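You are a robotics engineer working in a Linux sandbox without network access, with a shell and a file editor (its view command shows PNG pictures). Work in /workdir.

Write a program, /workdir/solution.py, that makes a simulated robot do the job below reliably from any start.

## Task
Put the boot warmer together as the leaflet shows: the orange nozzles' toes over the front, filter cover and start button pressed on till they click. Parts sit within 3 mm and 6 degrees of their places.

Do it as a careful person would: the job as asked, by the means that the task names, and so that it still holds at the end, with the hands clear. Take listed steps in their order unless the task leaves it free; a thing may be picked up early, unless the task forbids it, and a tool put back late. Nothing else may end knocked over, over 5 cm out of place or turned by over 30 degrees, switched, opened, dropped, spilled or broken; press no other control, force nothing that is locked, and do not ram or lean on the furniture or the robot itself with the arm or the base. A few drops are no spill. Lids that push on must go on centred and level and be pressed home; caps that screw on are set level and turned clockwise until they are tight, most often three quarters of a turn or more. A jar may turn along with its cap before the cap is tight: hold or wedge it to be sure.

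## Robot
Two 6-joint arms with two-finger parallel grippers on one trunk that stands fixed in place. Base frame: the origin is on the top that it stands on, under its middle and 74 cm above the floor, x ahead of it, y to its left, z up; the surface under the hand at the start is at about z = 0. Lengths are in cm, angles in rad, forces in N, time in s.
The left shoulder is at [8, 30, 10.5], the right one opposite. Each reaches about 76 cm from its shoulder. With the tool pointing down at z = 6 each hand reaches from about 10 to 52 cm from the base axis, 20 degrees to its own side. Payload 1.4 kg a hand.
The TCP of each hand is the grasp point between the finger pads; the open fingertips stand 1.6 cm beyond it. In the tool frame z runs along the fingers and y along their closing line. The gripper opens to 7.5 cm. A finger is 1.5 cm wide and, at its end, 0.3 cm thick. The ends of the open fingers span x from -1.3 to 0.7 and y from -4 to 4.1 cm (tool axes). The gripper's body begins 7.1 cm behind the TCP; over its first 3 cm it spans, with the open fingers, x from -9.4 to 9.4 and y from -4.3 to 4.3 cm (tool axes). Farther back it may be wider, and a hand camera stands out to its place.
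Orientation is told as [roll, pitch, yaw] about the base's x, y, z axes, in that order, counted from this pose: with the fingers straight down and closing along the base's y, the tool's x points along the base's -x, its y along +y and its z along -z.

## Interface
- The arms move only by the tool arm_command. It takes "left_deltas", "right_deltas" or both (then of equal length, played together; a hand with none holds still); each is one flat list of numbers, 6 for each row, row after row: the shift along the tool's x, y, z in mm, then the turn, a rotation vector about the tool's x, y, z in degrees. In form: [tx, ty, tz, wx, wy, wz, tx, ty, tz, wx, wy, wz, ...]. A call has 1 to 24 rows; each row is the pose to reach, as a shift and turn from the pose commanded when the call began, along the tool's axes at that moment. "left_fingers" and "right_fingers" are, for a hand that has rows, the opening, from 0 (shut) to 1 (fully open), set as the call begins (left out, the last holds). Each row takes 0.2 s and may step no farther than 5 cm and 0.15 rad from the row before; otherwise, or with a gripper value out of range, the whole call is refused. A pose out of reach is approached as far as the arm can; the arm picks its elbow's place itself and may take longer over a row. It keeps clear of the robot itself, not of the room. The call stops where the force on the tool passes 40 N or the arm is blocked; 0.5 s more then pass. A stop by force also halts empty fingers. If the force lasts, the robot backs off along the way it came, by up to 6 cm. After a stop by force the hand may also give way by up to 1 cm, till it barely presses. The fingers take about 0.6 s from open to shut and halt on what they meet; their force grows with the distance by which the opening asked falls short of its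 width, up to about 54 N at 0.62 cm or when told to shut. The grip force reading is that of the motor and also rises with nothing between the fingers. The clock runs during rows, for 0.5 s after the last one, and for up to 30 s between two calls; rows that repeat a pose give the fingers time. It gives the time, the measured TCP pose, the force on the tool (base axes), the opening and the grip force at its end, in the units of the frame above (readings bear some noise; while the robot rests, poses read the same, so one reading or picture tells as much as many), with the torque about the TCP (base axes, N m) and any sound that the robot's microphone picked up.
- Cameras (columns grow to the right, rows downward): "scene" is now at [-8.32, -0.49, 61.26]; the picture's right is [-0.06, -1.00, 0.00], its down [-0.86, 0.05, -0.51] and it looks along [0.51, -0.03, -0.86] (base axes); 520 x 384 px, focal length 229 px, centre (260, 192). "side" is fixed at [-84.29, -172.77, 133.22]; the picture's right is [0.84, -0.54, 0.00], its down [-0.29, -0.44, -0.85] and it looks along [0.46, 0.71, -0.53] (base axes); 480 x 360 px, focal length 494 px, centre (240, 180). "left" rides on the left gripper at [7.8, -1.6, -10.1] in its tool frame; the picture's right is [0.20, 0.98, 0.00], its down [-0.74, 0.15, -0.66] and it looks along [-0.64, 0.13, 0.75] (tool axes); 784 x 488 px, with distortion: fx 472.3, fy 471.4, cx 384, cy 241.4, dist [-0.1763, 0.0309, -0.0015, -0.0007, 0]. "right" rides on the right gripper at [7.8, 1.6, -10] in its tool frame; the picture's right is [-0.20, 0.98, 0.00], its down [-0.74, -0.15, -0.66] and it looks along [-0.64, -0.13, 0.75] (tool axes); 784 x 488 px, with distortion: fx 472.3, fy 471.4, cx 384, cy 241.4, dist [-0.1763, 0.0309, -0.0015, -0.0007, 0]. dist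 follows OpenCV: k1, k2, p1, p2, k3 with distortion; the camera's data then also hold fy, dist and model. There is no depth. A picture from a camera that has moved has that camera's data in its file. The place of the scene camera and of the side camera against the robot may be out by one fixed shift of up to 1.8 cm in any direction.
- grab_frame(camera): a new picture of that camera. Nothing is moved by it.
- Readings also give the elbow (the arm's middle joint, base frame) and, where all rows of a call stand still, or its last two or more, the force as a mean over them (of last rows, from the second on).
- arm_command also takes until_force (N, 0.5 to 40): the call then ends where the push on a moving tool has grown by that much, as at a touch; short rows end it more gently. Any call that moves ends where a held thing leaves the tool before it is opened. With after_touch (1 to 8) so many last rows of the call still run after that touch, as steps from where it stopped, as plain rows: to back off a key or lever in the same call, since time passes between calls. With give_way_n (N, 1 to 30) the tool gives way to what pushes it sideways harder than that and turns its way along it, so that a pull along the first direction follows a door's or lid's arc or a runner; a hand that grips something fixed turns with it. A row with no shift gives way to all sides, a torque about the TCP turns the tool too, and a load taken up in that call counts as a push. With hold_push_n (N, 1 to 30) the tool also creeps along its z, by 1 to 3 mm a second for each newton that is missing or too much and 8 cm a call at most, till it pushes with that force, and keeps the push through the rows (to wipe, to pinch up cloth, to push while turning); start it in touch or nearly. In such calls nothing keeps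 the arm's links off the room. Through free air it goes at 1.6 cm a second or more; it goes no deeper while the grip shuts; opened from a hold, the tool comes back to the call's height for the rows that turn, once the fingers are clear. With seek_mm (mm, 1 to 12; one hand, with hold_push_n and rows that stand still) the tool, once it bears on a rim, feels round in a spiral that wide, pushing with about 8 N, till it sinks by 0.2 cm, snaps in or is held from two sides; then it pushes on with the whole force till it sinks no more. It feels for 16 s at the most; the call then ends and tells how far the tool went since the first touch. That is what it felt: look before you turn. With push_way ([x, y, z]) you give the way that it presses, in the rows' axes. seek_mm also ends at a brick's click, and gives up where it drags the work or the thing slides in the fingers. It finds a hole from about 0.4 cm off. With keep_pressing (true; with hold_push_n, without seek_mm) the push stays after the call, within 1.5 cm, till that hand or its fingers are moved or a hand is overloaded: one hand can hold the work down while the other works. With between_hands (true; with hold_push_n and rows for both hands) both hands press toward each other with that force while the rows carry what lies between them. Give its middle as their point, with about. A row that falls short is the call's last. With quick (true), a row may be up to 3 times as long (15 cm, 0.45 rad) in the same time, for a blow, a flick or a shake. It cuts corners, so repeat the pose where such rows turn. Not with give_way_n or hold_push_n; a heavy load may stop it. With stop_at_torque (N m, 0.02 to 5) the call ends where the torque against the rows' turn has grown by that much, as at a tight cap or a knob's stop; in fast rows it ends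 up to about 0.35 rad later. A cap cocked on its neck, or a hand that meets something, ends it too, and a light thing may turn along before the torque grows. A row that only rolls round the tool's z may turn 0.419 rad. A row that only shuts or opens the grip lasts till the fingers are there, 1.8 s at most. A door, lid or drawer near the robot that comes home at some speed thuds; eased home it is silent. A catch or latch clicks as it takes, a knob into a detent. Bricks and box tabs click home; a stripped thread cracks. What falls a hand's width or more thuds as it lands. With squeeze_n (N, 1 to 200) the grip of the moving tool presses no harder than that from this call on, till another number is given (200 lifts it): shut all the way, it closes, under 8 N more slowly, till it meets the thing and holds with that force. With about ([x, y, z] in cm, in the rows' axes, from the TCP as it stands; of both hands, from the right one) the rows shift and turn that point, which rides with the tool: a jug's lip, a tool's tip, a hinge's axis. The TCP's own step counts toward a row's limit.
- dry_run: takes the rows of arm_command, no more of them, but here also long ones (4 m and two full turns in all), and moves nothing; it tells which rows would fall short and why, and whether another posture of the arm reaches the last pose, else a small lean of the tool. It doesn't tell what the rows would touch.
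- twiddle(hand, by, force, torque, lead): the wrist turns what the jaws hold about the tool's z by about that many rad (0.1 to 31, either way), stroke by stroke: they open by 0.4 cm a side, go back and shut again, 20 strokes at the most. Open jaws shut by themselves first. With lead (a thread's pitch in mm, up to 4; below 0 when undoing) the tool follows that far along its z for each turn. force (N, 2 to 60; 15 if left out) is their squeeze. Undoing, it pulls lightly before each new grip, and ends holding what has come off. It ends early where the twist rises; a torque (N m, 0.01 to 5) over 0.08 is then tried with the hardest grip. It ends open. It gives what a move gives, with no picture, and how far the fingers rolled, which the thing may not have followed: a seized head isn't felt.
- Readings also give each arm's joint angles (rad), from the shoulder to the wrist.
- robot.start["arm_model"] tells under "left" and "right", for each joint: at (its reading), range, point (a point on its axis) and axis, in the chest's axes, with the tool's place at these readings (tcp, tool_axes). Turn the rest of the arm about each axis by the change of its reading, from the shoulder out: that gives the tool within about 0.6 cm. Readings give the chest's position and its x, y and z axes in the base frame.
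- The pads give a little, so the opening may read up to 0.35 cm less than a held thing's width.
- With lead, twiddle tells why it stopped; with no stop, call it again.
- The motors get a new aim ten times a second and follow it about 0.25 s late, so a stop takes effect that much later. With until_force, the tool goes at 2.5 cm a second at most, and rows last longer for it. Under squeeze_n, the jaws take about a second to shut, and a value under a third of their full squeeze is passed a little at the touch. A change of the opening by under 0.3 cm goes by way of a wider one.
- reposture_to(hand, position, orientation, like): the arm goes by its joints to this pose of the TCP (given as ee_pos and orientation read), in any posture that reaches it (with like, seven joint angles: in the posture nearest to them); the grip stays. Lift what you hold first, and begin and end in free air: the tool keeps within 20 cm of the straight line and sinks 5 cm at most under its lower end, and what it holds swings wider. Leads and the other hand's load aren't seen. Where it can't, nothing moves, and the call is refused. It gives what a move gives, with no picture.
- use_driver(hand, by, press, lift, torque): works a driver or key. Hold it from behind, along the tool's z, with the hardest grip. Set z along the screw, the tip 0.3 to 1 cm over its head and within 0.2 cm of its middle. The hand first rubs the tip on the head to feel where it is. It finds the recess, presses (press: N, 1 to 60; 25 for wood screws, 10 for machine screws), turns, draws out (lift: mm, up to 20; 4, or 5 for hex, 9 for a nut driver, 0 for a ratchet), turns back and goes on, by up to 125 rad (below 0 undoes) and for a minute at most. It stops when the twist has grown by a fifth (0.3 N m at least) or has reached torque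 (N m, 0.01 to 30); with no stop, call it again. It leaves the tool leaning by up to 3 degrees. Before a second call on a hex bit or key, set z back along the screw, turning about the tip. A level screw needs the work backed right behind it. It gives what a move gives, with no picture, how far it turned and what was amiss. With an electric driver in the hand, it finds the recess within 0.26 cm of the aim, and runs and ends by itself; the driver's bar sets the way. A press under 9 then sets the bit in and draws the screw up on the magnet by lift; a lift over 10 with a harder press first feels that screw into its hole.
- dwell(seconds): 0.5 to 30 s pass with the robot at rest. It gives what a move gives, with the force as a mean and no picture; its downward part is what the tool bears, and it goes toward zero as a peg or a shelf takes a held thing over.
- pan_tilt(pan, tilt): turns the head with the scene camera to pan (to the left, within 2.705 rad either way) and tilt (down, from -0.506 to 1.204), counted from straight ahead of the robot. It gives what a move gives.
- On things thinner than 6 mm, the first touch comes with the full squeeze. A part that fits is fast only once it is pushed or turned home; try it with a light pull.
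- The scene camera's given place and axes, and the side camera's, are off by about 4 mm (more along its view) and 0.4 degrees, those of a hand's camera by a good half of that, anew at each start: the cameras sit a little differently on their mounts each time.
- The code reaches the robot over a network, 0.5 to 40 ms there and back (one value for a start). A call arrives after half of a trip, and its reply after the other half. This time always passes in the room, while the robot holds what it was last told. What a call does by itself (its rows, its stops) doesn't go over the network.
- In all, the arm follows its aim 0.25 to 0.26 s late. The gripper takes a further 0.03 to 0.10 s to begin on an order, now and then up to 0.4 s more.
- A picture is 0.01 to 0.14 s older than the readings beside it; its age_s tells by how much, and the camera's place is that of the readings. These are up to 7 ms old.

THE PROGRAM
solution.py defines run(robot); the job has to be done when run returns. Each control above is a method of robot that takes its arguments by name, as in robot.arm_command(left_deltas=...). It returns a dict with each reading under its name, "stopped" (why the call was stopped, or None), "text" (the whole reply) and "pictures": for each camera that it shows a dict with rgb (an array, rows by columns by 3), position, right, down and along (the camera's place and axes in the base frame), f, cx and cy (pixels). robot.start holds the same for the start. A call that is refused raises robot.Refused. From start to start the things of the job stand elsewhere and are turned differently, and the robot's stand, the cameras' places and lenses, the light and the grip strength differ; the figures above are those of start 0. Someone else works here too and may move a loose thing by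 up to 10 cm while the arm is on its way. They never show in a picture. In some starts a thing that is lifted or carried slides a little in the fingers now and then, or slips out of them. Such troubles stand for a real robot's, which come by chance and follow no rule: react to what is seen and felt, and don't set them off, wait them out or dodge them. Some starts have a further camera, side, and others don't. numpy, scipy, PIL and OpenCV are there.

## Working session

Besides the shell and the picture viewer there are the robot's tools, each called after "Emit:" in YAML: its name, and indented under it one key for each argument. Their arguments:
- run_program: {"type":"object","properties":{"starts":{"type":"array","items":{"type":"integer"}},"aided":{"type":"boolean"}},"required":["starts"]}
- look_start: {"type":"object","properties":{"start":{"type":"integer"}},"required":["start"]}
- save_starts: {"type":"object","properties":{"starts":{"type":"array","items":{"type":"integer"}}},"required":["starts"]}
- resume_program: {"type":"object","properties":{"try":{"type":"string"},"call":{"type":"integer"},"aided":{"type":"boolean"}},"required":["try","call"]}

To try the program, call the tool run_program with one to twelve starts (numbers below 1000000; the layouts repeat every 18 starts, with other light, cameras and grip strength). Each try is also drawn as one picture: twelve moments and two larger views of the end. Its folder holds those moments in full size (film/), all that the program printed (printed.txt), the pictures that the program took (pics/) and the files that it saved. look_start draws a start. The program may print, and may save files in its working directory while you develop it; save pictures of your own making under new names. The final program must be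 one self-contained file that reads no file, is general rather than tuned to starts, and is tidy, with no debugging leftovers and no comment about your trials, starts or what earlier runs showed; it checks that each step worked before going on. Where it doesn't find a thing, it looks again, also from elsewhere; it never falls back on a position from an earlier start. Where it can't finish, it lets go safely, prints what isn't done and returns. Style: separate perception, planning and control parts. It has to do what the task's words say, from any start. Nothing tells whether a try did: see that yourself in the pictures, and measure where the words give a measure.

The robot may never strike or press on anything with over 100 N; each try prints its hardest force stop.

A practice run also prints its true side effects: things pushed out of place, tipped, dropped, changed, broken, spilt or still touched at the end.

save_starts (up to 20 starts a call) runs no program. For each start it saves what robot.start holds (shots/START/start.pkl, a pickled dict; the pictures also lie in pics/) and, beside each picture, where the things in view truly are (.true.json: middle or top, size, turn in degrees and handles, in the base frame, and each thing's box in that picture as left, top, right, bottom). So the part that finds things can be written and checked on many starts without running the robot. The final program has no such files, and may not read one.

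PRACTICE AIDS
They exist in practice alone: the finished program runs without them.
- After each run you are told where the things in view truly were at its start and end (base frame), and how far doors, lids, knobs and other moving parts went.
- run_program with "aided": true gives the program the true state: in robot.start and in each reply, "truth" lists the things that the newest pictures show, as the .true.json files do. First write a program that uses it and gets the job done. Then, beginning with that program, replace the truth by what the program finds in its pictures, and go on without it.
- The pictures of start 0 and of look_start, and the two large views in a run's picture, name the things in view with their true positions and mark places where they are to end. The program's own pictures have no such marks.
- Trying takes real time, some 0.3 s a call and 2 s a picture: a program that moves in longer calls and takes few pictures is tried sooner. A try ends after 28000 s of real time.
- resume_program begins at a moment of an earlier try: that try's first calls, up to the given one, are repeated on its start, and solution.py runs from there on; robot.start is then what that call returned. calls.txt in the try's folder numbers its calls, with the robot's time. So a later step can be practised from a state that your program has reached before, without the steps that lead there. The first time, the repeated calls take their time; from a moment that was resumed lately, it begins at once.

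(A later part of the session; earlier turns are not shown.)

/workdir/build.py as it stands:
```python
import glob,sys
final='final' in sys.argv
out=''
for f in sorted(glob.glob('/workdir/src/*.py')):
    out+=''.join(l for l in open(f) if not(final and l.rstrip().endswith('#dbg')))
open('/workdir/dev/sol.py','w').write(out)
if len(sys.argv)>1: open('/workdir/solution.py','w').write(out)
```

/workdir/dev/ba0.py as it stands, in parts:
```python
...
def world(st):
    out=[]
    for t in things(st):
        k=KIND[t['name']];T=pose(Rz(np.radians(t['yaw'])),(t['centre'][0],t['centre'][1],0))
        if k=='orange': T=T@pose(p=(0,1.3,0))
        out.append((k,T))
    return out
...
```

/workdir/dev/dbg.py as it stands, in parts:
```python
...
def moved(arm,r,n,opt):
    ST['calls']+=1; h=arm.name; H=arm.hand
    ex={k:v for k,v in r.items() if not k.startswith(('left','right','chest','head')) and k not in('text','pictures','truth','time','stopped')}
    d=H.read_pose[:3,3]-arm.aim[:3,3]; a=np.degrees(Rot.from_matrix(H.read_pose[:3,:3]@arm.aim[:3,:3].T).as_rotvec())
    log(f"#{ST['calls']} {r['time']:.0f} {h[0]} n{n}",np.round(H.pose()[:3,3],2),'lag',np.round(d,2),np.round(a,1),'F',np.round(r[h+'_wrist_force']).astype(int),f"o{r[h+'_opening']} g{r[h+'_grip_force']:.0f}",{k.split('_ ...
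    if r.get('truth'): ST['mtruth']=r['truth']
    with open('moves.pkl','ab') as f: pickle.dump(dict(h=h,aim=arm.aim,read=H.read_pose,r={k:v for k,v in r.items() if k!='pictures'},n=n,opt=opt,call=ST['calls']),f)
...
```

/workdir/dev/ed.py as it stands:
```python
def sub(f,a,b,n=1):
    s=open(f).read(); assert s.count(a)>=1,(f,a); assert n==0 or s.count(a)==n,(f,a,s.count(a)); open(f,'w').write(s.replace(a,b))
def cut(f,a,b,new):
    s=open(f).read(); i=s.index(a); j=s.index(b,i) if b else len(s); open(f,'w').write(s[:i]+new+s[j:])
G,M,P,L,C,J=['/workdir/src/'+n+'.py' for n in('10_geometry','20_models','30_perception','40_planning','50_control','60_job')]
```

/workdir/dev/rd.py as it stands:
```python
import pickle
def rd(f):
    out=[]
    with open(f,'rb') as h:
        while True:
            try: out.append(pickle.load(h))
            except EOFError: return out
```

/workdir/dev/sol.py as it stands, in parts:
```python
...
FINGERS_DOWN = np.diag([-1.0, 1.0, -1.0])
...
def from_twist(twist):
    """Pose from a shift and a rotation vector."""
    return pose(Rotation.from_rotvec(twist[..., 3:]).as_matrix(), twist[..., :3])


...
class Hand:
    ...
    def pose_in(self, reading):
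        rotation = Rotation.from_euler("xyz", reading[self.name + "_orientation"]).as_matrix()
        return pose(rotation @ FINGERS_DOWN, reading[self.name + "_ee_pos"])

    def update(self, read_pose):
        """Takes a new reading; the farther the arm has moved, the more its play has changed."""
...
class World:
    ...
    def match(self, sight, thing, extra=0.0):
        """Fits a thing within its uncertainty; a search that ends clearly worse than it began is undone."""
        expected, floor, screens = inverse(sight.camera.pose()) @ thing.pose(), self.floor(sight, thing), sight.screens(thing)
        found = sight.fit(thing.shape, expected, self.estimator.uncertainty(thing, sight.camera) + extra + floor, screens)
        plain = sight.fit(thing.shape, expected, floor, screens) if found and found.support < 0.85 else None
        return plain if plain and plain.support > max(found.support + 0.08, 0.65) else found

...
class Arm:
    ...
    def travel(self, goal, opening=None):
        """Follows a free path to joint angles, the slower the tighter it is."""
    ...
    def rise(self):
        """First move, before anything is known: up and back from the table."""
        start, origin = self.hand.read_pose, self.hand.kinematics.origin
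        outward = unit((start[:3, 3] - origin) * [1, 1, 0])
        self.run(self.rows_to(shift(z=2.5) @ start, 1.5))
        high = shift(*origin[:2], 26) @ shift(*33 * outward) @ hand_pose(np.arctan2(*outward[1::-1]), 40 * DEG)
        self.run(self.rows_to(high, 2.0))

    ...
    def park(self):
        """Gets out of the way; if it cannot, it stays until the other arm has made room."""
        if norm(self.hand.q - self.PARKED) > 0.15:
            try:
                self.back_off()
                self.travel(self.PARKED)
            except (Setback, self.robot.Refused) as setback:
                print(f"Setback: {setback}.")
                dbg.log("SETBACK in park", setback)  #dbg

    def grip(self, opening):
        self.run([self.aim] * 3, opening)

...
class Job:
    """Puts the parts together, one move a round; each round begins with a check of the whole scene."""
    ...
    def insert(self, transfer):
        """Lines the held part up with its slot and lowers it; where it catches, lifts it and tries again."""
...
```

```bash
cd /workdir; grep -n "^#[0-9]* [0-9]* r \|TRANSFER" runs/032_start214/log.txt | cut -c1-130 | awk 'NR%4==0 || /TRANSFER/' | head -70
```

```text
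10:#8 20 r n13 [ 24.72 -24.3   18.94] lag [0.12 0.02 0.15] [ 0.1 -0.4 -0.4] F [ 1 -1  1] o7.5 g0   
24:TRANSFER drip pan right at [37.8 -3.4 -0. ] -> slot [ 43.4 -23.2   5. ] lean 0 tilt 25 wide 6.7 cost 3.3 real 115s
32:#27 70 r n3 [37.31 -3.29  1.79] lag [0.01 0.11 0.31] [ 0.2 -0.4 -0.2] F [-2 -1  0] o5.55 g35 {'n': 40, 'fingers': 0.0}  
38:#33 79 r n2 [ 43.21 -23.31   9.32] lag [-0.13 -0.16 -0.26] [-0.2  0.4 -0.1] F [ 1  0 -1] o5.55 g35   
44:#39 87 r n7 [ 43.48 -25.77  12.57] lag [ 0.07  0.08 -0.  ] [-0.  -0.2 -0.1] F [-2  1 -2] o6.67 g0   
50:TRANSFER cedar cartridge right at [ 25.4 -60.6   0. ] -> slot [ 34.1 -18.9   5.4] lean 0 tilt 10 wide 4.6 cost 0.0 real 165s
54:#45 99 r n5 [ 25.1  -59.93   5.91] lag [0.1  0.03 0.17] [-0.2 -0.2  0.5] F [-2  3  0] o4.62 g0   
61:#51 109 r n19 [ 34.01 -18.81  12.35] lag [-0.02  0.05 -0.24] [ 0.2  0.7 -0.3] F [3 0 0] o2.26 g35   
73:#62 123 r n3 [ 33.93 -18.74   8.55] lag [-0.04  0.1   0.2 ] [ 0.3 -0.2  0.2] F [1 0 0] o3.66 g0 {'fingers': 0.49}  
80:TRANSFER air filter right at [ 20.  -45.5   0. ] -> slot [ 33.9 -14.4   5.4] lean 0 tilt 10 wide 5.4 cost 0.0 real 222s
81:#68 138 r n13 [ 19.25 -44.88   9.95] lag [ 0.16 -0.3   0.12] [-0.7  0.   0.2] F [0 0 1] o5.36 g0 {'fingers': 0.72}  
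89:#74 145 r n4 [ 19.89 -44.95   6.73] lag [-0.22  0.05 -0.14] [ 0.1  0.2 -0.1] F [ 1  0 -2] o3.07 g35   
99:#84 161 r n5 [ 33.87 -14.5    9.32] lag [-0.09  0.04  0.14] [-0.2  0.2  0.1] F [ 0 -1  1] o3.07 g35   
109:#92 174 r n16 [ 34.93 -43.26  36.9 ] lag [-0.12  0.22 -0.03] [-0.2  0.6  0.5] F [0 0 0] o4.56 g0   
111:TRANSFER start button right at [36.5 19.5 -0. ] -> slot [ 34.9 -33.    5.2] lean 0 tilt 40 wide 5.0 cost 1.4 real 280s
116:#97 184 r n4 [34.08 18.98  4.2 ] lag [-0.21 -0.01 -0.04] [-0.1  0.   0.4] F [-3 -4 -2] o4.96 g0   
122:#102 189 r n2 [35.66 19.59  1.61] lag [-0.19  0.53  0.05] [ 1.  -0.2  0.3] F [ -3 -11   0] o4.96 g0   
130:#110 206 r n2 [ 34.2  -32.87   8.98] lag [ 0.02  0.07 -0.11] [0.3 0.4 0.2] F [1 0 4] o2.67 g35   
139:#118 212 r n3 [ 34.16 -32.8    6.78] lag [0.02 0.03 0.05] [-0.  -0.  -0.1] F [0 0 0] o4.15 g0 {'fingers': 0.55}  
148:#126 229 r n3 [ 35.12 -32.87  12.02] lag [-0.08  0.15  0.04] [-0.   0.1 -0. ] F [-1 -1  0] o0.0 g46 {'n': 40, 'fingers': 0.0} 
152:#130 234 r n4 [ 35.14 -32.95   8.23] lag [ 1.98 -0.19  2.2 ] [-0.6 -6.3  0.1] F [-2 -1 12] o0.0 g46   {'heard': 'snap'}
158:TRANSFER filter cover right at [ 41.8 -59.1  -0. ] -> slot [ 34.  -16.5   5.3] lean 0 tilt 10 wide 7.5 cost 0.2 real 358s
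166:#140 250 r n3 [ 41.76 -59.1    2.08] lag [0.01 0.04 0.14] [-0.1  0.   0.1] F [0 0 0] o5.24 g35 {'n': 40, 'fingers': 0.0}  
176:#150 266 r n2 [ 34.15 -16.74   9.31] lag [-0.05  0.   -0.05] [-0.1  0.4 -0.2] F [1 1 1] o5.24 g35   
183:#156 272 r n3 [ 34.14 -16.54   7.24] lag [-0.03  0.05  0.05] [ 0.1 -0.2 -0.3] F [ 0 -1  1] o6.63 g0 {'fingers': 0.88}  
192:#164 292 r n3 [ 34.18 -16.42  13.95] lag [-0.21 -0.05 -0.12] [-0.1  0.1  0. ] F [0 0 1] o0.0 g0 {'n': 40, 'fingers': 0.0}  
196:#168 296 r n4 [ 34.35 -16.24  10.43] lag [0.71 0.54 1.38] [ 1.8 -2.9  0.1] F [0 1 7] o0.0 g0   {'heard': 'snap'}
202:TRANSFER grey tube right at [ 49.1 -50.3  -0. ] -> slot [ 43.2 -19.3   5.8] lean 0 tilt 20 wide 6.2 cost 0.0 real 438s
210:#178 314 r n3 [ 48.93 -50.25   6.27] lag [ 0.   -0.03  0.11] [ 0.1 -0.2 -0. ] F [ 1 -1  1] o3.88 g34 {'n': 40, 'fingers': 0.0}
217:#185 323 r n2 [ 43.19 -19.34  13.96] lag [-0.06  0.03 -0.25] [ 0.1  0.9 -0. ] F [2 0 1] o3.88 g35   
223:#190 329 r n7 [ 41.23 -19.96  18.09] lag [ 0.11  0.11 -0.37] [-0.1  0.5 -0.1] F [ 0  0 -1] o5.3 g0   
228:TRANSFER grey tube right at [46.2  7.8 -0. ] -> slot [ 44.2 -33.7   5.8] lean 0 tilt 30 wide 6.2 cost 0.2 real 486s
232:#196 344 r n5 [45.15  6.74  8.21] lag [-0.21 -0.08 -0.05] [-0.2  0.  -0.6] F [-1 -1  0] o6.2 g0   
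239:#202 353 r n16 [ 44.25 -33.81  15.97] lag [-0.12 -0.06 -0.26] [-0.2  0.7  0.2] F [5 0 2] o3.84 g35   
247:#209 360 r n3 [ 44.4  -33.74  12.28] lag [-0.08  0.07 -0.21] [-0.1  0.7 -0.2] F [0 0 0] o5.33 g0 {'fingers': 0.71}  
253:TRANSFER grey tube right at [52.9 19.3 -0. ] -> slot [ 43.7 -26.5   5.8] lean 0 tilt 60 wide 6.2 cost 0.7 real 535s
254:#214 373 r n24 [49.79 14.4   9.76] lag [-0.3  -0.08  0.23] [-0.   0.2 -0.2] F [-3 -3  0] o6.23 g0 {'fingers': 0.83}  
262:#220 380 r n4 [52.78 19.26  9.11] lag [-0.08 -0.04 -0.21] [-0.2  0.1  0. ] F [-2 -2  0] o3.81 g34   
269:#227 391 r n5 [ 43.88 -26.57  12.88] lag [-0.05  0.1   0.1 ] [ 0.4  0.2 -0.4] F [0 0 1] o3.81 g35   
277:#233 399 r n10 [ 35.13 -43.5   36.8 ] lag [ 0.02 -0.02 -0.25] [-0.3  0.3  0.2] F [ 1  2 -3] o5.3 g0   
279:TRANSFER grey tube right at [ 14.6 -33.3  -0. ] -> slot [ 42.8 -12.1   5.8] lean 0 tilt 15 wide 5.1 cost 3.1 real 588s
286:#239 410 r n4 [ 14.76 -33.11   4.56] lag [-0.17  0.01  0.08] [0.  0.3 0.4] F [ 0 -4  1] o5.12 g0   
290:#243 415 r n4 [ 14.69 -33.15   7.66] lag [-0.01  0.11 -0.19] [0.1 0.1 0.1] F [-2  1 -4] o3.88 g34   
296:#249 429 r n2 [ 42.78 -12.12  12.08] lag [-0.24  0.19 -0.06] [-0.   0.4  0.3] F [-3 -4 -2] o3.88 g34   
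301:#254 434 r n5 [ 42.87 -12.15  11.16] lag [ 0.06 -0.03 -0.08] [-0.1  0.1 -0.3] F [3 2 1] o3.88 g35   
309:#260 442 r n4 [ 41.44 -11.05  18.51] lag [-0.03  0.01  0.06] [ 0.3 -0.3 -0. ] F [-2 -2 -1] o5.08 g0   
313:TRANSFER teal nozzle right at [37.3 12.7  0. ] -> slot [ 43.7 -26.5  14.4] lean 0 tilt 30 wide 6.2 cost 0.1 real 659s
314:#264 457 r n24 [36.94  9.34  8.04] lag [ 0.21 -0.13  0.21] [ 0.3 -0.2 -0.2] F [-1 -3  0] o6.17 g0 {'fingers': 0.83}  
322:#270 464 r n4 [37.28 12.85  4.87] lag [ 0.02  0.01 -0.85] [-0.6  0.6 -0. ] F [ 1  0 -1] o3.91 g35   
329:#277 474 r n5 [ 44.13 -26.64  17.17] lag [-0.09  0.03 -0.34] [-0.   0.8 -0.1] F [2 1 0] o3.88 g33   
337:#283 483 r n9 [ 39.27 -26.9   27.73] lag [-0.1   0.05 -0.11] [-0.1 -0.1  0.2] F [-2 -1 -2] o5.27 g0   
340:TRANSFER teal nozzle right at [ 36.9 -43.9  -0. ] -> slot [ 43.2 -19.3  14.4] lean 0 tilt 30 wide 6.2 cost 0.5 real 712s
344:#288 492 r n5 [ 35.45 -44.11   4.29] lag [-0.03  0.05  0.16] [-0.1 -0.2  0.1] F [-1  0  0] o6.17 g0   
350:#293 498 r n4 [ 36.66 -43.67   5.05] lag [-0.14  0.12 -0.44] [0.3 0.2 0.2] F [ 1 -1 -1] o3.84 g35   
357:#300 508 r n2 [ 43.25 -19.37  17.94] lag [ 0.08 -0.04 -0.36] [-0.1  0.8  0. ] F [2 1 1] o3.84 g35   
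363:#305 515 r n7 [ 40.11 -19.47  21.75] lag [ 0.14  0.1  -0.37] [-0.1  0.5 -0. ] F [ 1 -1 -2] o5.33 g0   
368:TRANSFER black tube right at [ 7.9 -9.4 -0. ] -> slot [ 44.1 -33.7  14.4] lean 0 tilt 30 wide 6.2 cost 0.2 real 769s
372:#311 529 r n5 [  7.6  -10.53   5.61] lag [ 0.1  -0.04 -0.02] [-0. -0. -0.] F [0 1 2] o6.23 g0   
378:#316 534 r n2 [ 8.09 -9.36  3.45] lag [ 0.59 -0.33 -0.28] [-1.  -0.9 -1. ] F [ 1 -2 -2] o6.23 g0   
384:#322 546 r n3 [ 44.26 -33.87  20.98] lag [-0.18 -0.85  0.59] [-1.2 -0.4 -1. ] F [1 0 2] o3.88 g34   
389:#327 551 r n4 [ 44.17 -33.62  17.93] lag [-0.15 -0.79  0.63] [-1.  -0.4 -1.2] F [0 0 0] o3.88 g35   
398:TRANSFER black tube right at [ 11.7 -47.5   0. ] -> slot [ 42.8 -12.1  14.4] lean 0 tilt 30 wide 6.2 cost 0.3 real 831s
406:#339 569 r n4 [ 12.04 -47.21   3.44] lag [-0.16 -0.43  0.57] [-0.9 -0.7 -1.1] F [ 0  3 -1] o6.2 g0   
411:#344 580 r n2 [ 43.21 -12.64  22.34] lag [ 0.41 -0.55  0.57] [-0.6 -0.8 -1. ] F [1 1 1] o3.91 g35   
417:#350 586 r n3 [ 42.87 -12.12  17.74] lag [ 0.3  -0.75  0.04] [-1.5  0.1 -1. ] F [3 2 1] o3.91 g36   
426:TRANSFER orange nozzle right at [ 30.7 -52.9   0. ] -> slot [ 44.1 -33.7  19.9] lean 0 tilt 40 wide 5.7 cost 0.6 real 886s
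434:#362 604 r n4 [ 30.   -53.27   5.19] lag [-0.23 -0.8   1.1 ] [-1.2 -1.1 -0.8] F [-1  0  2] o5.7 g0   
440:#366 611 r n12 [ 34.5  -43.72  37.47] lag [-0.61 -0.17  0.49] [-0.9 -0.2 -0.8] F [1 1 3] o5.7 g0   
442:TRANSFER orange nozzle right at [ 30.6 -52.9   0. ] -> slot [ 44.1 -33.7  19.9] lean 0 tilt 60 wide 5.7 cost 2.1 real 911s
447:#371 621 r n5 [ 27.77 -53.78   6.64] lag [-0.24 -0.71  0.97] [-0.7 -0.9 -0.9] F [-1 -1  1] o5.7 g0   
```

```bash
cd /workdir; sed -n 368,386p runs/032_start214/log.txt | cut -c1-150; cd dev; cat > /tmp/t5.py <<'EOF'
from rd import rd
import glob,re,numpy as np
for m in rd('/workdir/runs/032_start214/moves.pkl'):
    if 309<=m['call']<=317: print(m['call'],[l for l in m['r']['text'].split('\n') if not re.match('(left|right)_|time|chest|head',l)],m['r']['right_joint angles'],m['r']['stopped'])
import collections
C=collections.Counter()
for f in sorted(glob.glob('/workdir/runs/0[23]*/moves.pkl')):
    for m in rd(f):
        for l in m['r']['text'].split('\n'):
            if not re.match('(left|right)_|time|chest|head',l): C[re.sub(r'[-\d.]+','N',l)[:200]]+=1
for k,v in C.most_common(30): print(v,k)
EOF
PYTHONPATH=.:$PYTHONPATH python3 /tmp/t5.py | cut -c1-420
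```

```text
TRANSFER black tube right at [ 7.9 -9.4 -0. ] -> slot [ 44.1 -33.7  14.4] lean 0 tilt 30 wide 6.2 cost 0.2 real 769s
#309 527 r n22 [  6.19 -12.27   9.19] lag [-0.07 -0.05  0.06] [-0.3  0.2  0.2] F [0 4 3] o6.23 g0 {'fingers': 0.83}  
#310 LOOK 111 right base:0.77/0.1 pan:0.52/0.0 black:0.85/1.0 cover:0.52/0.5 grey:0.72/0.8 orang:0.91/0.5 | err base[ 0.22 -0.05 -0.12]t0/0.1
  pick moved 0.09 aside 0.38 back 2.5
#311 529 r n5 [  7.6  -10.53   5.61] lag [ 0.1  -0.04 -0.02] [-0. -0. -0.] F [0 1 2] o6.23 g0   
#312 LOOK 112 right base:0.67/0.2 pan:0.81/0.1 black:0.90/1.0 cover:0.60/0.4 grey:0.91/0.3 orang:0.93/0.5 | err base[ 0.24 -0.04 -0.12]t0/0.1
  pick moved 0.32 aside 0.07 back 0.0
#313 532 r n4 [ 8.18 -9.45  3.49] lag [ 0.19 -0.07 -0.05] [-0.2 -0.1 -0.4] F [-1 -1  0] o6.23 g0   
#314 533 r n2 [ 8.16 -9.46  3.44] lag [ 0.35 -0.19 -0.14] [-0.6 -0.4 -0.7] F [ 0 -1 -1] o6.23 g0   
#315 534 r n2 [ 8.16 -9.46  3.44] lag [ 0.51 -0.31 -0.22] [-1.  -0.7 -1. ] F [-1 -1  0] o6.23 g0   
#316 534 r n2 [ 8.09 -9.36  3.45] lag [ 0.59 -0.33 -0.28] [-1.  -0.9 -1. ] F [ 1 -2 -2] o6.23 g0   
#317 536 r n3 [ 8.12 -9.37  3.44] lag [ 0.62 -0.34 -0.29] [-1.  -0.9 -0.9] F [0 0 1] o3.91 g34 {'n': 40, 'fingers': 0.0}  
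#318 538 r n4 [ 8.06 -9.47  6.69] lag [ 0.51 -0.43 -0.57] [-1.6 -0.9 -0.8] F [ 3  1 -3] o3.88 g34   
#319 LOOK 113 right base:0.81/0.1 black:0.83/0.8 pan:0.66/0.1 cover:0.54/0.3 grey:0.92/0.3 | err base[ 0.26 -0.04 -0.12]t0/0.1 black[ 0.17 -0.05 -0.04
#320 544 r n21 [ 43.98 -34.51  22.16] lag [-0.23 -0.7   0.37] [-1.1 -0.3 -0.8] F [2 0 1] o3.88 g34   
#321 LOOK 114 right black:0.82/0.8 grey:0.93/0.5 teal:0.88/0.8 teal:0.97/0.1 | err base[ 0.26 -0.06 -0.12]t0/0.1 black[ 0.14 -0.13  0.06]t2/1.6
#322 546 r n3 [ 44.26 -33.87  20.98] lag [-0.18 -0.85  0.59] [-1.2 -0.4 -1. ] F [1 0 2] o3.88 g34   
#323 547 r n3 [ 44.32 -33.79  19.54] lag [-0.07 -0.96  0.36] [-1.2 -0.2 -1.2] F [ 9 -2  5] o3.88 g35   
#324 LOOK 115 right black:0.81/0.8 grey:0.81/0.3 teal:0.88/0.9 teal:0.95/0.1 | err base[ 0.24 -0.01 -0.12]t0/0.1 black[ 0.12 -0.07  0.03]t2/0.2
309 ["right joints allow a turn about the tool's z of: [1.396, -3.142]"] [1.831, -0.623, 0.0, 2.374, 0.92, 1.908, 0.724] None
311 ["right joints allow a turn about the tool's z of: [1.396, -2.793]"] [1.738, -0.565, 0.0, 2.499, 0.7, 1.892, 0.639] None
313 ["right joints allow a turn about the tool's z of: [1.571, -0.175]"] [1.684, -0.503, 0.0, 2.559, 0.559, 1.852, 0.553] None
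314 ["right joints allow a turn about the tool's z of: [1.571, -0.175]"] [1.686, -0.499, 0.0, 2.559, 0.559, 1.852, 0.553] None
315 ["right joints allow a turn about the tool's z of: [1.571, -0.175]"] [1.686, -0.499, 0.0, 2.559, 0.559, 1.852, 0.553] None
316 ["right joints allow a turn about the tool's z of: [1.571, -0.175]"] [1.684, -0.504, 0.0, 2.562, 0.55, 1.847, 0.548] None
317 ["right joints allow a turn about the tool's z of: [1.571, -1.222]"] [1.684, -0.504, 0.0, 2.562, 0.55, 1.845, 0.546] None
9079 right joints allow a turn about the tool's z of: [N, N]
8263 left joints allow a turn about the tool's z of: [N, N]
101 heard: snap
19 left hand out of reach, approached as far as the arm can: row N (row N: the arm would meet the other arm; short by N cm and N rad)
15 right hand out of reach, approached as far as the arm can: row N (row N: joint N at its end (N is at the shoulder); short by N cm and N rad)
8 left hand out of reach, approached as far as the arm can: row N (row N: the arm would meet the robot's body; short by N cm and N rad)
5 left hand out of reach, approached as far as the arm can: row N (row N: joint N at its end (N is at the shoulder); short by N cm and N rad)
2 heard: thud
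1 stopped in row N (left hand): the held thing left the tool; the commanded pose is now the measured one
1 right hand out of reach, approached as far as the arm can: row N (row N: the arm would meet the robot's body; short by N cm and N rad)
```

```bash
cd /workdir; cat > dev/exp.py <<'EOF'
def experiment(robot):
    job=Job(robot)
    for arm in job.arms.values(): arm.rise()
    for arm in job.arms.values(): arm.park()
    arm=job.arms[job.world.hands[1]]; H=arm.hand
    def lag(tag): print(tag,np.round(H.read_pose[:3,3]-arm.aim[:3,3],2),np.round(np.degrees(Rotation.from_matrix(H.read_pose[:3,:3]@arm.aim[:3,:3].T).as_rotvec()),1),np.round(H.q,3))
    other=np.array([0.3,0.1,1.5,0.8,1.5,0.3])
    def tour(tag):
        arm.travel(other); lag(tag+' out'); arm.travel(arm.PARKED); lag(tag+' park')
    tour('clean')
    arm.aim=arm.aim@from_twist(np.r_[0.5,0.5,-0.4,np.radians([1,1,-1])])
    tour('spoilt')
    for k in range(2):
        o=Rotation.from_matrix(arm.aim[:3,:3]@FINGERS_DOWN.T).as_euler('xyz')
        r=robot.reposture_to(hand='right',position=arm.aim[:3,3].tolist(),orientation=o.tolist(),like=np.insert(H.q,2,0).tolist())
        print(r['text'] if k==0 else r['time'],r['stopped'],list(r['pictures']) if 'pictures' in r else None); H.update(H.pose_in(r)); lag('resync')
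        tour('after')
EOF
python3 build.py dev
```

```text
(no output)
```

Emit:
run_program:
  starts: [214]
  aided: true

```text
start 214: the program ran to its end; ended at 39 s after 16 calls; force stops 0; side effects: none; picture: runs/033_start214/film.png
truly, at the start (base frame, cm): boot warmer base middle [39.1, -23.1, 3.6], turned -86.0 degrees; drip pan middle [37.8, -3.1, 0.8], turned 0.0 degrees; long grey tube middle [46.0, 7.8, 5.2], turned -54.0 degrees; long grey tube middle [52.7, 19.3, 5.2], turned 24.0 degrees; long grey tube middle [48.8, -50.2, 5.2], turned 95.0 degrees; long grey tube middle [14.4, -33.1, 5.2], turned 85.0 degrees; short black tube middle [7.8, -9.3, 3.7], turned 59.0 degrees; orange boot nozzle middle [28.9, 5.3, 3.2], turned 152.0 degrees; teal glove nozzle middle [37.1, 12.7, 3.4], turned -71.0 degrees; short black tube middle [11.7, -47.1, 3.7], turned -78.0 degrees; orange boot nozzle middle [29.2, -53.1, 3.2], turned -78.0 degrees; teal glove nozzle middle [36.6, -43.8, 3.4], turned -89.0 degrees; air filter middle [19.8, -45.1, 1.6], turned 9.0 degrees; cedar cartridge middle [25.2, -60.4, 1.6], turned -38.0 degrees; filter cover middle [41.5, -58.9, 1.9], turned -25.0 degrees; start button middle [36.3, 19.6, 0.9], turned -53.0 degrees
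truly, at the end (base frame, cm): boot warmer base middle [39.1, -23.1, 3.6], turned -86.0 degrees; drip pan middle [37.8, -3.1, 0.8], turned 0.0 degrees; long grey tube middle [46.0, 7.8, 5.2], turned -54.0 degrees; long grey tube middle [52.7, 19.3, 5.2], turned 24.0 degrees; long grey tube middle [48.8, -50.2, 5.2], turned 95.0 degrees; long grey tube middle [14.4, -33.1, 5.2], turned 85.0 degrees; short black tube middle [7.8, -9.3, 3.7], turned 59.0 degrees; orange boot nozzle middle [28.9, 5.3, 3.2], turned 152.0 degrees; teal glove nozzle middle [37.1, 12.7, 3.4], turned -71.0 degrees; short black tube middle [11.7, -47.1, 3.7], turned -78.0 degrees; orange boot nozzle middle [29.2, -53.1, 3.2], turned -78.0 degrees; teal glove nozzle middle [36.6, -43.8, 3.4], turned -89.0 degrees; air filter middle [19.8, -45.1, 1.6], turned 9.0 degrees; cedar cartridge middle [25.2, -60.4, 1.6], turned -38.0 degrees; filter cover middle [41.5, -58.9, 1.9], turned -25.0 degrees; start button middle [36.3, 19.6, 0.9], turned -53.0 degrees
clean out [ 0.06 -0.01  0.16] [ 0.1 -0.4  0. ] [0.299 0.096 1.502 0.794 1.5   0.299]
clean park [ 0.02  0.11 -0.12] [0.1 0.  0.2] [-0.448 -0.602  1.805  0.499  1.569  0.001]
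spoilt out [ 0.06 -0.37  0.91] [ 0.4 -1.6  0.9] [0.286 0.082 1.498 0.793 1.481 0.278]
spoilt park [ 0.39 -0.7   0.38] [ 0.6 -1.3  1.2] [-0.509 -0.582  1.794  0.472  1.489  0.01 ]
time: 26.0
left_ee_pos: [33.84, 43.55, 39.09]
left_orientation: [0.019, -1.442, 0.427]
left_wrist_force: [0.6, -1.1, 1.5]
left_torque: [-0.03, 0.04, 0.02]
left_opening: 7.5
left_grip_force: 0.1
left_joint angles: [-0.457, -0.606, 0.0, 1.81, 0.496, 1.56, -0.003]
left_elbow: [-5.7, 24.19, 32.19]
right_ee_pos: [34.03, -43.49, 39.48]
right_orientation: [0.019, -1.449, -0.468]
right_wrist_force: [0.1, -2.0, 3.1]
right_torque: [0.03, -0.08, 0.05]
right_opening: 7.5
right_grip_force: 0.1
right_joint angles: [-0.45, -0.6, 0.0, 1.801, 0.49, 1.569, 0.002]
right_elbow: [-5.62, -24.4, 32.31]
chest position: [-0.0, 0.02, 10.5]
chest axes: [[1.0, 0.0, 0.0], [0.0, 1.0, 0.0], [0.0, 0.0, 1.0]]
head pan, tilt: [-0.192, 0.953] None []
resync [ 0.11 -0.02  0.18] [-0.1 -0.4  0. ] [-0.45  -0.598  1.799  0.492  1.57   0.002]
after out [ 0.04 -0.03 -0.04] [-0.1 -0.5 -0.1] [0.301 0.094 1.512 0.787 1.505 0.3  ]
after park [-0.01  0.23  0.05] [0.4 0.2 0.1] [-0.441 -0.598  1.791  0.513  1.578  0.006]
32.9 None []
resync [ 0.    0.1  -0.03] [ 0.4  0.2 -0.1] [-0.445 -0.598  1.795  0.509  1.576  0.006]
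after out [ 0.06 -0.1   0.04] [-0.1 -0.3  0. ] [0.298 0.098 1.502 0.797 1.501 0.296]
after park [-0.01  0.35 -0.02] [0.4 0.2 0.6] [-0.442 -0.601  1.795  0.512  1.568  0.005]
```

```bash
cd /workdir; rm dev/exp.py; cd dev; cat > /tmp/e1.py <<'EOF'
from ed import *
sub(C,'''                self.travel(self.PARKED)
''','''                self.travel(self.PARKED)
                self.renew_aim()
''')
sub(C,'''    def grip(self, opening):''','''    def renew_aim(self):
        """Gives the aim as an absolute pose, since rows are relative and the robot may trim them without a word."""
        orientation = Rotation.from_matrix(self.aim[:3, :3] @ FINGERS_DOWN.T).as_euler("xyz")
        reply = self.robot.reposture_to(hand=self.name, position=self.aim[:3, 3].tolist(), orientation=orientation.tolist(),
                                        like=np.insert(self.hand.q, 2, 0.0).tolist())
        self.hand.update(self.hand.pose_in(reply))
        self.aim = self.hand.read_pose if reply["stopped"] else self.aim
        dbg.moved(self, reply, 0, {})  #dbg

    def grip(self, opening):''')
EOF
PYTHONPATH=.:$PYTHONPATH python3 /tmp/e1.py; cd ..; awk '/TRANSFER cedar/{f=1} f{print} /SETBACK/{if(f) exit}' runs/032_start217/log.txt | cut -c1-190
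```

```text
TRANSFER cedar cartridge left at [48.4  1.3  0. ] -> slot [40.  22.4  5.4] lean 0 tilt 45 wide 3.5 cost 2.2 real 166s
#56 127 l n21 [43.32 -0.21  7.99] lag [ 0.03 -0.1   0.22] [-0.4 -0.1 -0.4] F [-5  8 -2] o3.55 g0 {'fingers': 0.47}  
#57 LOOK 20 left base:0.82/0.1 pan:0.79/0.2 grey:0.85/0.3 teal:0.83/0.3 grey:0.89/0.6 cedar:0.91/1.0 | err base[ 0.15  0.32 -0.13]t0/0.0
  pick moved 0.16 aside 0.45 back 2.5
#58 129 l n5 [45.83  0.7   4.91] lag [-0.1  -0.05  0.29] [-0.1 -0.2  0.2] F [-1  1  0] o3.55 g0   
#59 LOOK 21 left grey:0.91/0.2 base:0.70/0.2 pan:0.94/0.3 teal:0.60/0.4 grey:0.84/0.5 cedar:0.76/1.0 | err base[ 0.17  0.32 -0.13]t0/0.0
  pick moved 0.09 aside 0.14 back 0.0
#60 131 l n4 [47.53  1.2   2.95] lag [-0.21  0.09  0.1 ] [ 0.2 -0.   0.1] F [-3  2  0] o3.55 g0   
#61 132 l n2 [47.78  1.02  3.21] lag [-0.08  0.01  0.14] [ 0.2 -0.3  0.1] F [-2  1  0] o3.55 g0   
#62 133 l n2 [47.74  1.03  3.17] lag [ 0.01 -0.05  0.14] [ 0.1 -0.2 -0.1] F [-1  1  0] o3.55 g0   
#63 134 l n3 [47.73  1.01  3.15] lag [ 0.   -0.08  0.12] [-0.2 -0.1 -0. ] F [0 0 0] o2.26 g34 {'n': 40, 'fingers': 0.0}  
#64 136 l n4 [47.7   1.13  6.06] lag [-0.04  0.02 -0.47] [ 0.1  0.2 -0.1] F [0 0 0] o2.26 g33   
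#65 LOOK 22 left base:0.74/0.2 pan:0.93/0.2 teal:0.84/0.1 grey:0.77/0.7 cedar:0.78/0.6 | err base[ 0.15  0.34 -0.13]t0/0.1 cedar[-0.05  0.13  0.07]t1/1.2
#66 140 l n13 [39.68 22.51 12.34] lag [ 0.04 -0.1  -0.04] [0.2 0.2 0.2] F [0 0 0] o2.26 g34   
#67 145 r n20 [37.33  4.76 18.6 ] lag [0.01 0.05 0.32] [ 0.  -0.3 -0.2] F [4 3 2] o7.5 g0 {'fingers': 1.0}  
#68 LOOK 23 left base:0.88/0.3 pan:0.90/0.3 cedar:0.82/0.6 grey:0.96/0.1 | err base[ 0.12  0.29 -0.13]t0/0.1 cedar[-0.07  0.31  0.16]t1/0.5
#69 LOOK 24 right base:0.90/0.7 pan:0.96/0.3 grey:0.92/0.4 orang:0.89/0.7 grey:0.84/0.2 cedar:0.95/0.6 teal:1.00/0.2 black:0.97/0.4 | err base[ 0.11  0.29 -0.13]t0/0.0 cedar[0.06 0.29 0.11]t
#70 147 l n2 [39.43 22.65 11.29] lag [ 0.07  0.03 -0.1 ] [0.3 0.6 0.1] F [ 7 -2  3] o2.28 g34   
#71 148 l n2 [39.35 22.4  10.49] lag [-0.06 -0.08 -0.04] [ 0.1  0.3 -0.3] F [ 4 -1  1] o2.28 g34   
#72 LOOK 25 left base:0.83/0.4 pan:0.90/0.3 cedar:0.85/0.6 | err base[ 0.11  0.31 -0.13]t0/0.0 cedar[-0.    0.34  0.09]t1/0.1
#73 LOOK 26 right base:0.89/0.7 pan:0.97/0.3 grey:0.94/0.5 orang:1.00/0.2 grey:0.83/0.4 teal:1.00/0.2 cedar:0.96/0.6 | err base[ 0.11  0.29 -0.14]t0/0.0 cedar[0.09 0.31 0.06]t1/0.2
#74 151 l n5 [39.39 22.41  9.28] lag [-0.06 -0.08  0.13] [-0.1 -0.1 -0.2] F [0 0 1] o2.28 g34   
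#75 152 l n4 [39.47 22.6   8.39] lag [-0.04  0.01  0.1 ] [-0.   0.2  0. ] F [ 4 -3  3] o2.28 g34   
#76 LOOK 27 left base:0.86/0.3 pan:0.94/0.4 cedar:0.89/0.3 | err base[ 0.12  0.3  -0.14]t0/0.0 cedar[0.   0.34 0.18]t1/4.5
#77 LOOK 28 right base:0.88/0.6 pan:0.97/0.3 grey:0.94/0.5 grey:0.82/0.6 cedar:0.69/0.2 | err base[ 0.12  0.28 -0.14]t0/0.0 cedar[0.01 0.33 0.18]t1/4.5
  misfit cedar cartridge 0.18 0.43 4.5
#78 154 l n3 [39.45 22.54 10.39] lag [-0.07 -0.04 -0.26] [-0.   0.2 -0.1] F [ 0  1 -2] o2.28 g34   
#79 LOOK 29 left base:0.82/0.4 pan:0.93/0.3 cedar:0.90/0.6 | err base[ 0.13  0.27 -0.14]t0/0.0 cedar[0.   0.31 0.11]t0/0.7
#80 LOOK 30 right base:0.89/0.7 pan:0.96/0.3 grey:0.94/0.5 orang:0.99/0.2 grey:0.82/0.4 teal:1.00/0.2 cedar:0.95/0.6 | err base[ 0.13  0.27 -0.14]t0/0.0 cedar[0.09 0.3  0.09]t1/0.5
#81 156 l n2 [39.5  22.55 10.44] lag [ 0.03  0.01 -0.17] [ 0.1  0.5 -0.1] F [ 1 -1  1] o2.28 g34   
#82 LOOK 31 left base:0.83/0.4 pan:0.92/0.3 cedar:0.87/0.6 | err base[ 0.12  0.27 -0.14]t0/0.0 cedar[0.04 0.31 0.05]t1/0.3
#83 LOOK 32 right base:0.89/0.7 pan:0.96/0.3 grey:0.94/0.5 orang:0.99/0.2 grey:0.83/0.4 teal:1.00/0.1 cedar:0.95/0.6 | err base[ 0.13  0.27 -0.14]t0/0.0 cedar[0.14 0.29 0.03]t1/0.1
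#84 158 l n5 [39.45 22.55  9.79] lag [0.06 0.06 0.53] [-0.1 -0.  -0.1] F [-1  1  6] o2.28 g34   
#85 159 l n3 [39.37 22.48  8.71] lag [-0.03  0.07  0.08] [-0.1  0.   0.1] F [-1  1  1] o2.28 g34   
#86 160 l n2 [39.45 22.49  8.46] lag [-0.04  0.08  0.12] [-0.2  0.   0.4] F [0 0 2] o2.28 g34   
#87 LOOK 33 left base:0.85/0.3 pan:0.90/0.4 cedar:0.92/0.3 | err base[ 0.14  0.25 -0.14]t0/0.0 cedar[-0.02  0.29  0.15]t1/4.3
#88 LOOK 34 right base:0.89/0.6 pan:0.96/0.3 grey:0.94/0.5 grey:0.83/0.6 cedar:0.58/0.2 | err base[ 0.14  0.25 -0.14]t0/0.0 cedar[0.01 0.29 0.15]t1/4.3
  misfit cedar cartridge 0.19 0.51 4.3
#89 162 l n3 [39.49 22.45 10.3 ] lag [-0.01  0.01 -0.32] [-0.1  0.2  0.3] F [ 0  0 -2] o2.28 g33   
#90 163 l n2 [39.49 22.53 10.71] lag [-0.03  0.04 -0.41] [-0.1  0.5  0.3] F [ 0  0 -1] o2.28 g34   
#91 LOOK 35 left base:0.84/0.4 pan:0.93/0.3 cedar:0.87/0.6 | err base[ 0.13  0.25 -0.14]t0/0.0 cedar[0.01 0.26 0.14]t0/0.8
#92 LOOK 36 right base:0.90/0.7 pan:0.97/0.3 grey:0.94/0.5 orang:0.99/0.3 grey:0.85/0.4 teal:1.00/0.2 cedar:0.96/0.6 black:1.00/0.1 | err base[ 0.14  0.25 -0.14]t0/0.0 cedar[0.11 0.25 0.01]t
#93 165 l n2 [39.59 22.47 10.68] lag [-0.01  0.03 -0.07] [-0.   0.5  0.3] F [2 0 1] o2.28 g34   
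#94 LOOK 37 left base:0.85/0.4 pan:0.93/0.3 cedar:0.88/0.6 | err base[ 0.14  0.24 -0.14]t0/0.0 cedar[0.06 0.23 0.11]t1/0.2
#95 LOOK 38 right base:0.90/0.7 pan:0.97/0.3 grey:0.94/0.5 orang:0.99/0.2 grey:0.85/0.4 cedar:0.94/0.6 black:1.00/0.1 | err base[ 0.14  0.24 -0.14]t0/0.0 cedar[0.13 0.22 0.09]t1/0.4
#96 167 l n2 [39.53 22.53 10.35] lag [-0.07  0.1   0.05] [-0.1  0.2  0.2] F [ 0 -1  0] o2.28 g34   
#97 168 l n5 [40.1  22.32  9.89] lag [ 0.41 -0.    0.77] [-0.5 -1.5 -0.1] F [-1  1  2] o2.28 g34   
#98 170 l n4 [40.18 22.26  9.85] lag [ 1.   -0.18  1.45] [-0.8 -3.4 -0.2] F [-1  1  2] o2.26 g34   
#99 171 l n2 [40.2  22.2   9.94] lag [ 0.03 -0.06  0.09] [-0.1 -0.2  0. ] F [6 0 3] o2.28 g34   
#100 172 l n2 [40.12 22.26 10.44] lag [-0.06  0.   -0.35] [-0.1  0.3  0. ] F [ 1  1 -1] o2.28 g34   
#101 LOOK 39 left base:0.85/0.4 pan:0.93/0.3 cedar:0.89/0.6 | err base[ 0.15  0.24 -0.14]t0/0.0 cedar[0.12 0.21 0.06]t2/1.4
#102 LOOK 40 right base:0.90/0.7 pan:0.97/0.3 grey:0.93/0.4 orang:0.99/0.2 grey:0.89/0.5 cedar:0.93/0.6 black:1.00/0.1 | err base[ 0.15  0.23 -0.15]t0/0.0 cedar[0.1  0.19 0.04]t2/1.5
#103 174 l n2 [39.4  22.41 10.75] lag [ 0.07 -0.06  0.06] [-0.  -0.1 -0.2] F [-5  1 -4] o2.28 g34   
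#104 LOOK 41 left base:0.85/0.4 pan:0.91/0.3 cedar:0.87/0.6 | err base[ 0.14  0.25 -0.15]t0/0.0 cedar[0.1  0.3  0.11]t1/0.4
#105 LOOK 42 right base:0.90/0.7 pan:0.97/0.3 grey:0.95/0.5 orang:0.99/0.3 grey:0.89/0.4 cedar:0.88/0.6 teal:1.00/0.2 black:1.00/0.1 | err base[ 0.15  0.24 -0.15]t0/0.0 cedar[0.13 0.18 0.09]
#106 175 l n2 [39.26 22.36 10.41] lag [-0.01 -0.09  0.23] [-0.3 -0.2  0. ] F [-1  0  1] o2.28 g34   
#107 176 l n2 [39.35 22.49 10.17] lag [-0.03 -0.05  0.1 ] [-0.4 -0.1  0.1] F [0 0 1] o2.28 g34   
#108 178 l n4 [39.38 22.4   9.23] lag [-0.02 -0.1   0.18] [-0.2  0.2  0.1] F [0 0 1] o2.28 g33   
#109 179 l n4 [39.36 22.52  8.44] lag [-0.02 -0.03  0.23] [-0.   0.2  0.3] F [0 1 2] o2.28 g34   
#110 LOOK 43 left base:0.85/0.3 pan:0.92/0.4 cedar:0.88/0.3 | err base[ 0.16  0.25 -0.15]t0/0.0 cedar[0.02 0.3  0.12]t1/4.3
#111 LOOK 44 right base:0.89/0.6 pan:0.97/0.3 grey:0.95/0.6 grey:0.84/0.6 cedar:0.62/0.2 | err base[ 0.16  0.24 -0.15]t0/0.0 cedar[0.09 0.28 0.11]t1/4.3
  misfit cedar cartridge 0.32 0.48 4.3
#112 181 l n3 [39.31 22.52 10.3 ] lag [-0.06 -0.01 -0.22] [-0.2  0.2 -0. ] F [ 0 -1 -1] o2.28 g34   
#113 182 l n2 [39.37 22.44 10.89] lag [-0.08 -0.05 -0.14] [ 0.   0.2 -0.1] F [-1  0 -1] o2.28 g33   
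#114 LOOK 45 left base:0.85/0.4 pan:0.92/0.3 cedar:0.95/0.6 | err base[ 0.14  0.22 -0.15]t0/0.0 cedar[0.09 0.19 0.06]t1/2.3
#115 LOOK 46 right base:0.90/0.7 pan:0.97/0.3 grey:0.95/0.5 orang:0.97/0.3 grey:0.87/0.3 teal:1.00/0.2 cedar:0.96/0.6 black:1.00/0.1 | err base[ 0.15  0.23 -0.15]t0/0.0 cedar[0.14 0.2  0.05]
#116 184 l n2 [39.42 22.59 10.55] lag [-0.17 -0.01  0.  ] [-0.  -0.2  0. ] F [-7 -1 -4] o2.28 g34   
#117 LOOK 47 left base:0.83/0.4 pan:0.92/0.3 cedar:0.92/0.6 | err base[ 0.18  0.27 -0.15]t0/0.0 cedar[ 0.26  0.27 -0.  ]t1/0.9
#118 LOOK 48 right base:0.90/0.7 pan:0.97/0.3 grey:0.94/0.5 orang:0.97/0.3 grey:0.87/0.4 teal:1.00/0.2 cedar:0.96/0.5 black:0.99/0.1 | err base[ 0.16  0.24 -0.15]t0/0.0 cedar[0.2  0.25 0.  ]
#119 185 l n2 [39.62 22.6  10.27] lag [-0.07 -0.02 -0.02] [0.1 0.1 0.3] F [ 2 -1 -1] o2.28 g34   
#120 187 l n5 [39.65 22.55  9.93] lag [ 0.   -0.06  0.71] [-0.2 -0.1  0.2] F [-1 -1  5] o2.28 g34   
#121 188 l n4 [39.6  22.53  9.86] lag [ 0.03 -0.12  1.37] [-0.5 -1.   0.2] F [-4  0  8] o2.28 g34   
#122 189 l n2 [39.6  22.58  9.94] lag [-0.    0.05  0.08] [-0.2  0.   0. ] F [ 2 -1  0] o2.28 g34   
#123 190 l n2 [39.45 22.49 10.48] lag [-0.16 -0.05 -0.38] [-0.   0.5 -0.1] F [-2  1 -3] o2.28 g34   
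#124 191 l n2 [39.72 22.58 11.07] lag [-0.04 -0.06 -0.26] [-0.1  0.4 -0.1] F [-1  0 -2] o2.28 g34   
#125 LOOK 49 left base:0.87/0.4 pan:0.92/0.3 cedar:0.98/0.6 grey:0.82/0.1 | err base[ 0.15  0.26 -0.15]t0/0.0 cedar[0.08 0.31 0.  ]t1/0.9
#126 LOOK 50 right base:0.89/0.7 pan:0.97/0.3 grey:0.95/0.4 orang:0.92/0.5 grey:0.88/0.4 teal:1.00/0.2 cedar:0.96/0.6 black:0.99/0.2 | err base[ 0.17  0.25 -0.15]t0/0.0 cedar[ 0.12  0.29 -0.
#127 193 l n2 [39.64 22.45 10.82] lag [0.1  0.08 0.15] [-0.1 -0.3 -0.1] F [-2  1 -1] o2.28 g33   
#128 LOOK 51 left base:0.86/0.4 pan:0.90/0.3 cedar:0.88/0.6 grey:0.77/0.1 | err base[ 0.16  0.21 -0.15]t0/0.0 cedar[0.09 0.18 0.08]t1/1.8
#129 LOOK 52 right base:0.89/0.7 pan:0.97/0.3 grey:0.95/0.4 orang:0.96/0.4 grey:0.86/0.4 teal:1.00/0.2 cedar:0.97/0.6 black:0.99/0.1 | err base[ 0.17  0.22 -0.15]t0/0.0 cedar[0.16 0.18 0.06]
#130 194 l n2 [39.38 22.39  9.92] lag [ 0.    0.18 -0.13] [ 0.2  0.4 -0.1] F [2 0 1] o2.26 g34   
#131 195 l n2 [39.41 22.19 10.09] lag [-0.09  0.09 -0.33] [ 0.3  0.7 -0.3] F [ 1  0 -1] o2.26 g34   
#132 196 l n2 [39.47 22.26 10.24] lag [-0.12  0.07 -0.39] [ 0.1  0.8 -0.1] F [ 0 -1 -2] o2.28 g34   
#133 198 l n5 [39.72 22.21  9.92] lag [0.12 0.01 0.38] [-0.1 -0.2  0.3] F [-1  0  1] o2.26 g34   
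#134 199 l n4 [40.   22.2   9.88] lag [ 0.65 -0.08  1.1 ] [-0.4 -2.4  0.2] F [0 0 4] o2.26 g34   
#135 200 l n2 [40.02 22.19  9.95] lag [ 0.02 -0.01  0.07] [-0.1 -0.1  0.1] F [ 1 -1  0] o2.26 g33   
#136 201 l n2 [39.87 22.22 10.56] lag [-0.13  0.02 -0.24] [-0.   0.3 -0. ] F [-5  1 -4] o2.26 g34   
SETBACK the cedar cartridge does not go in
```

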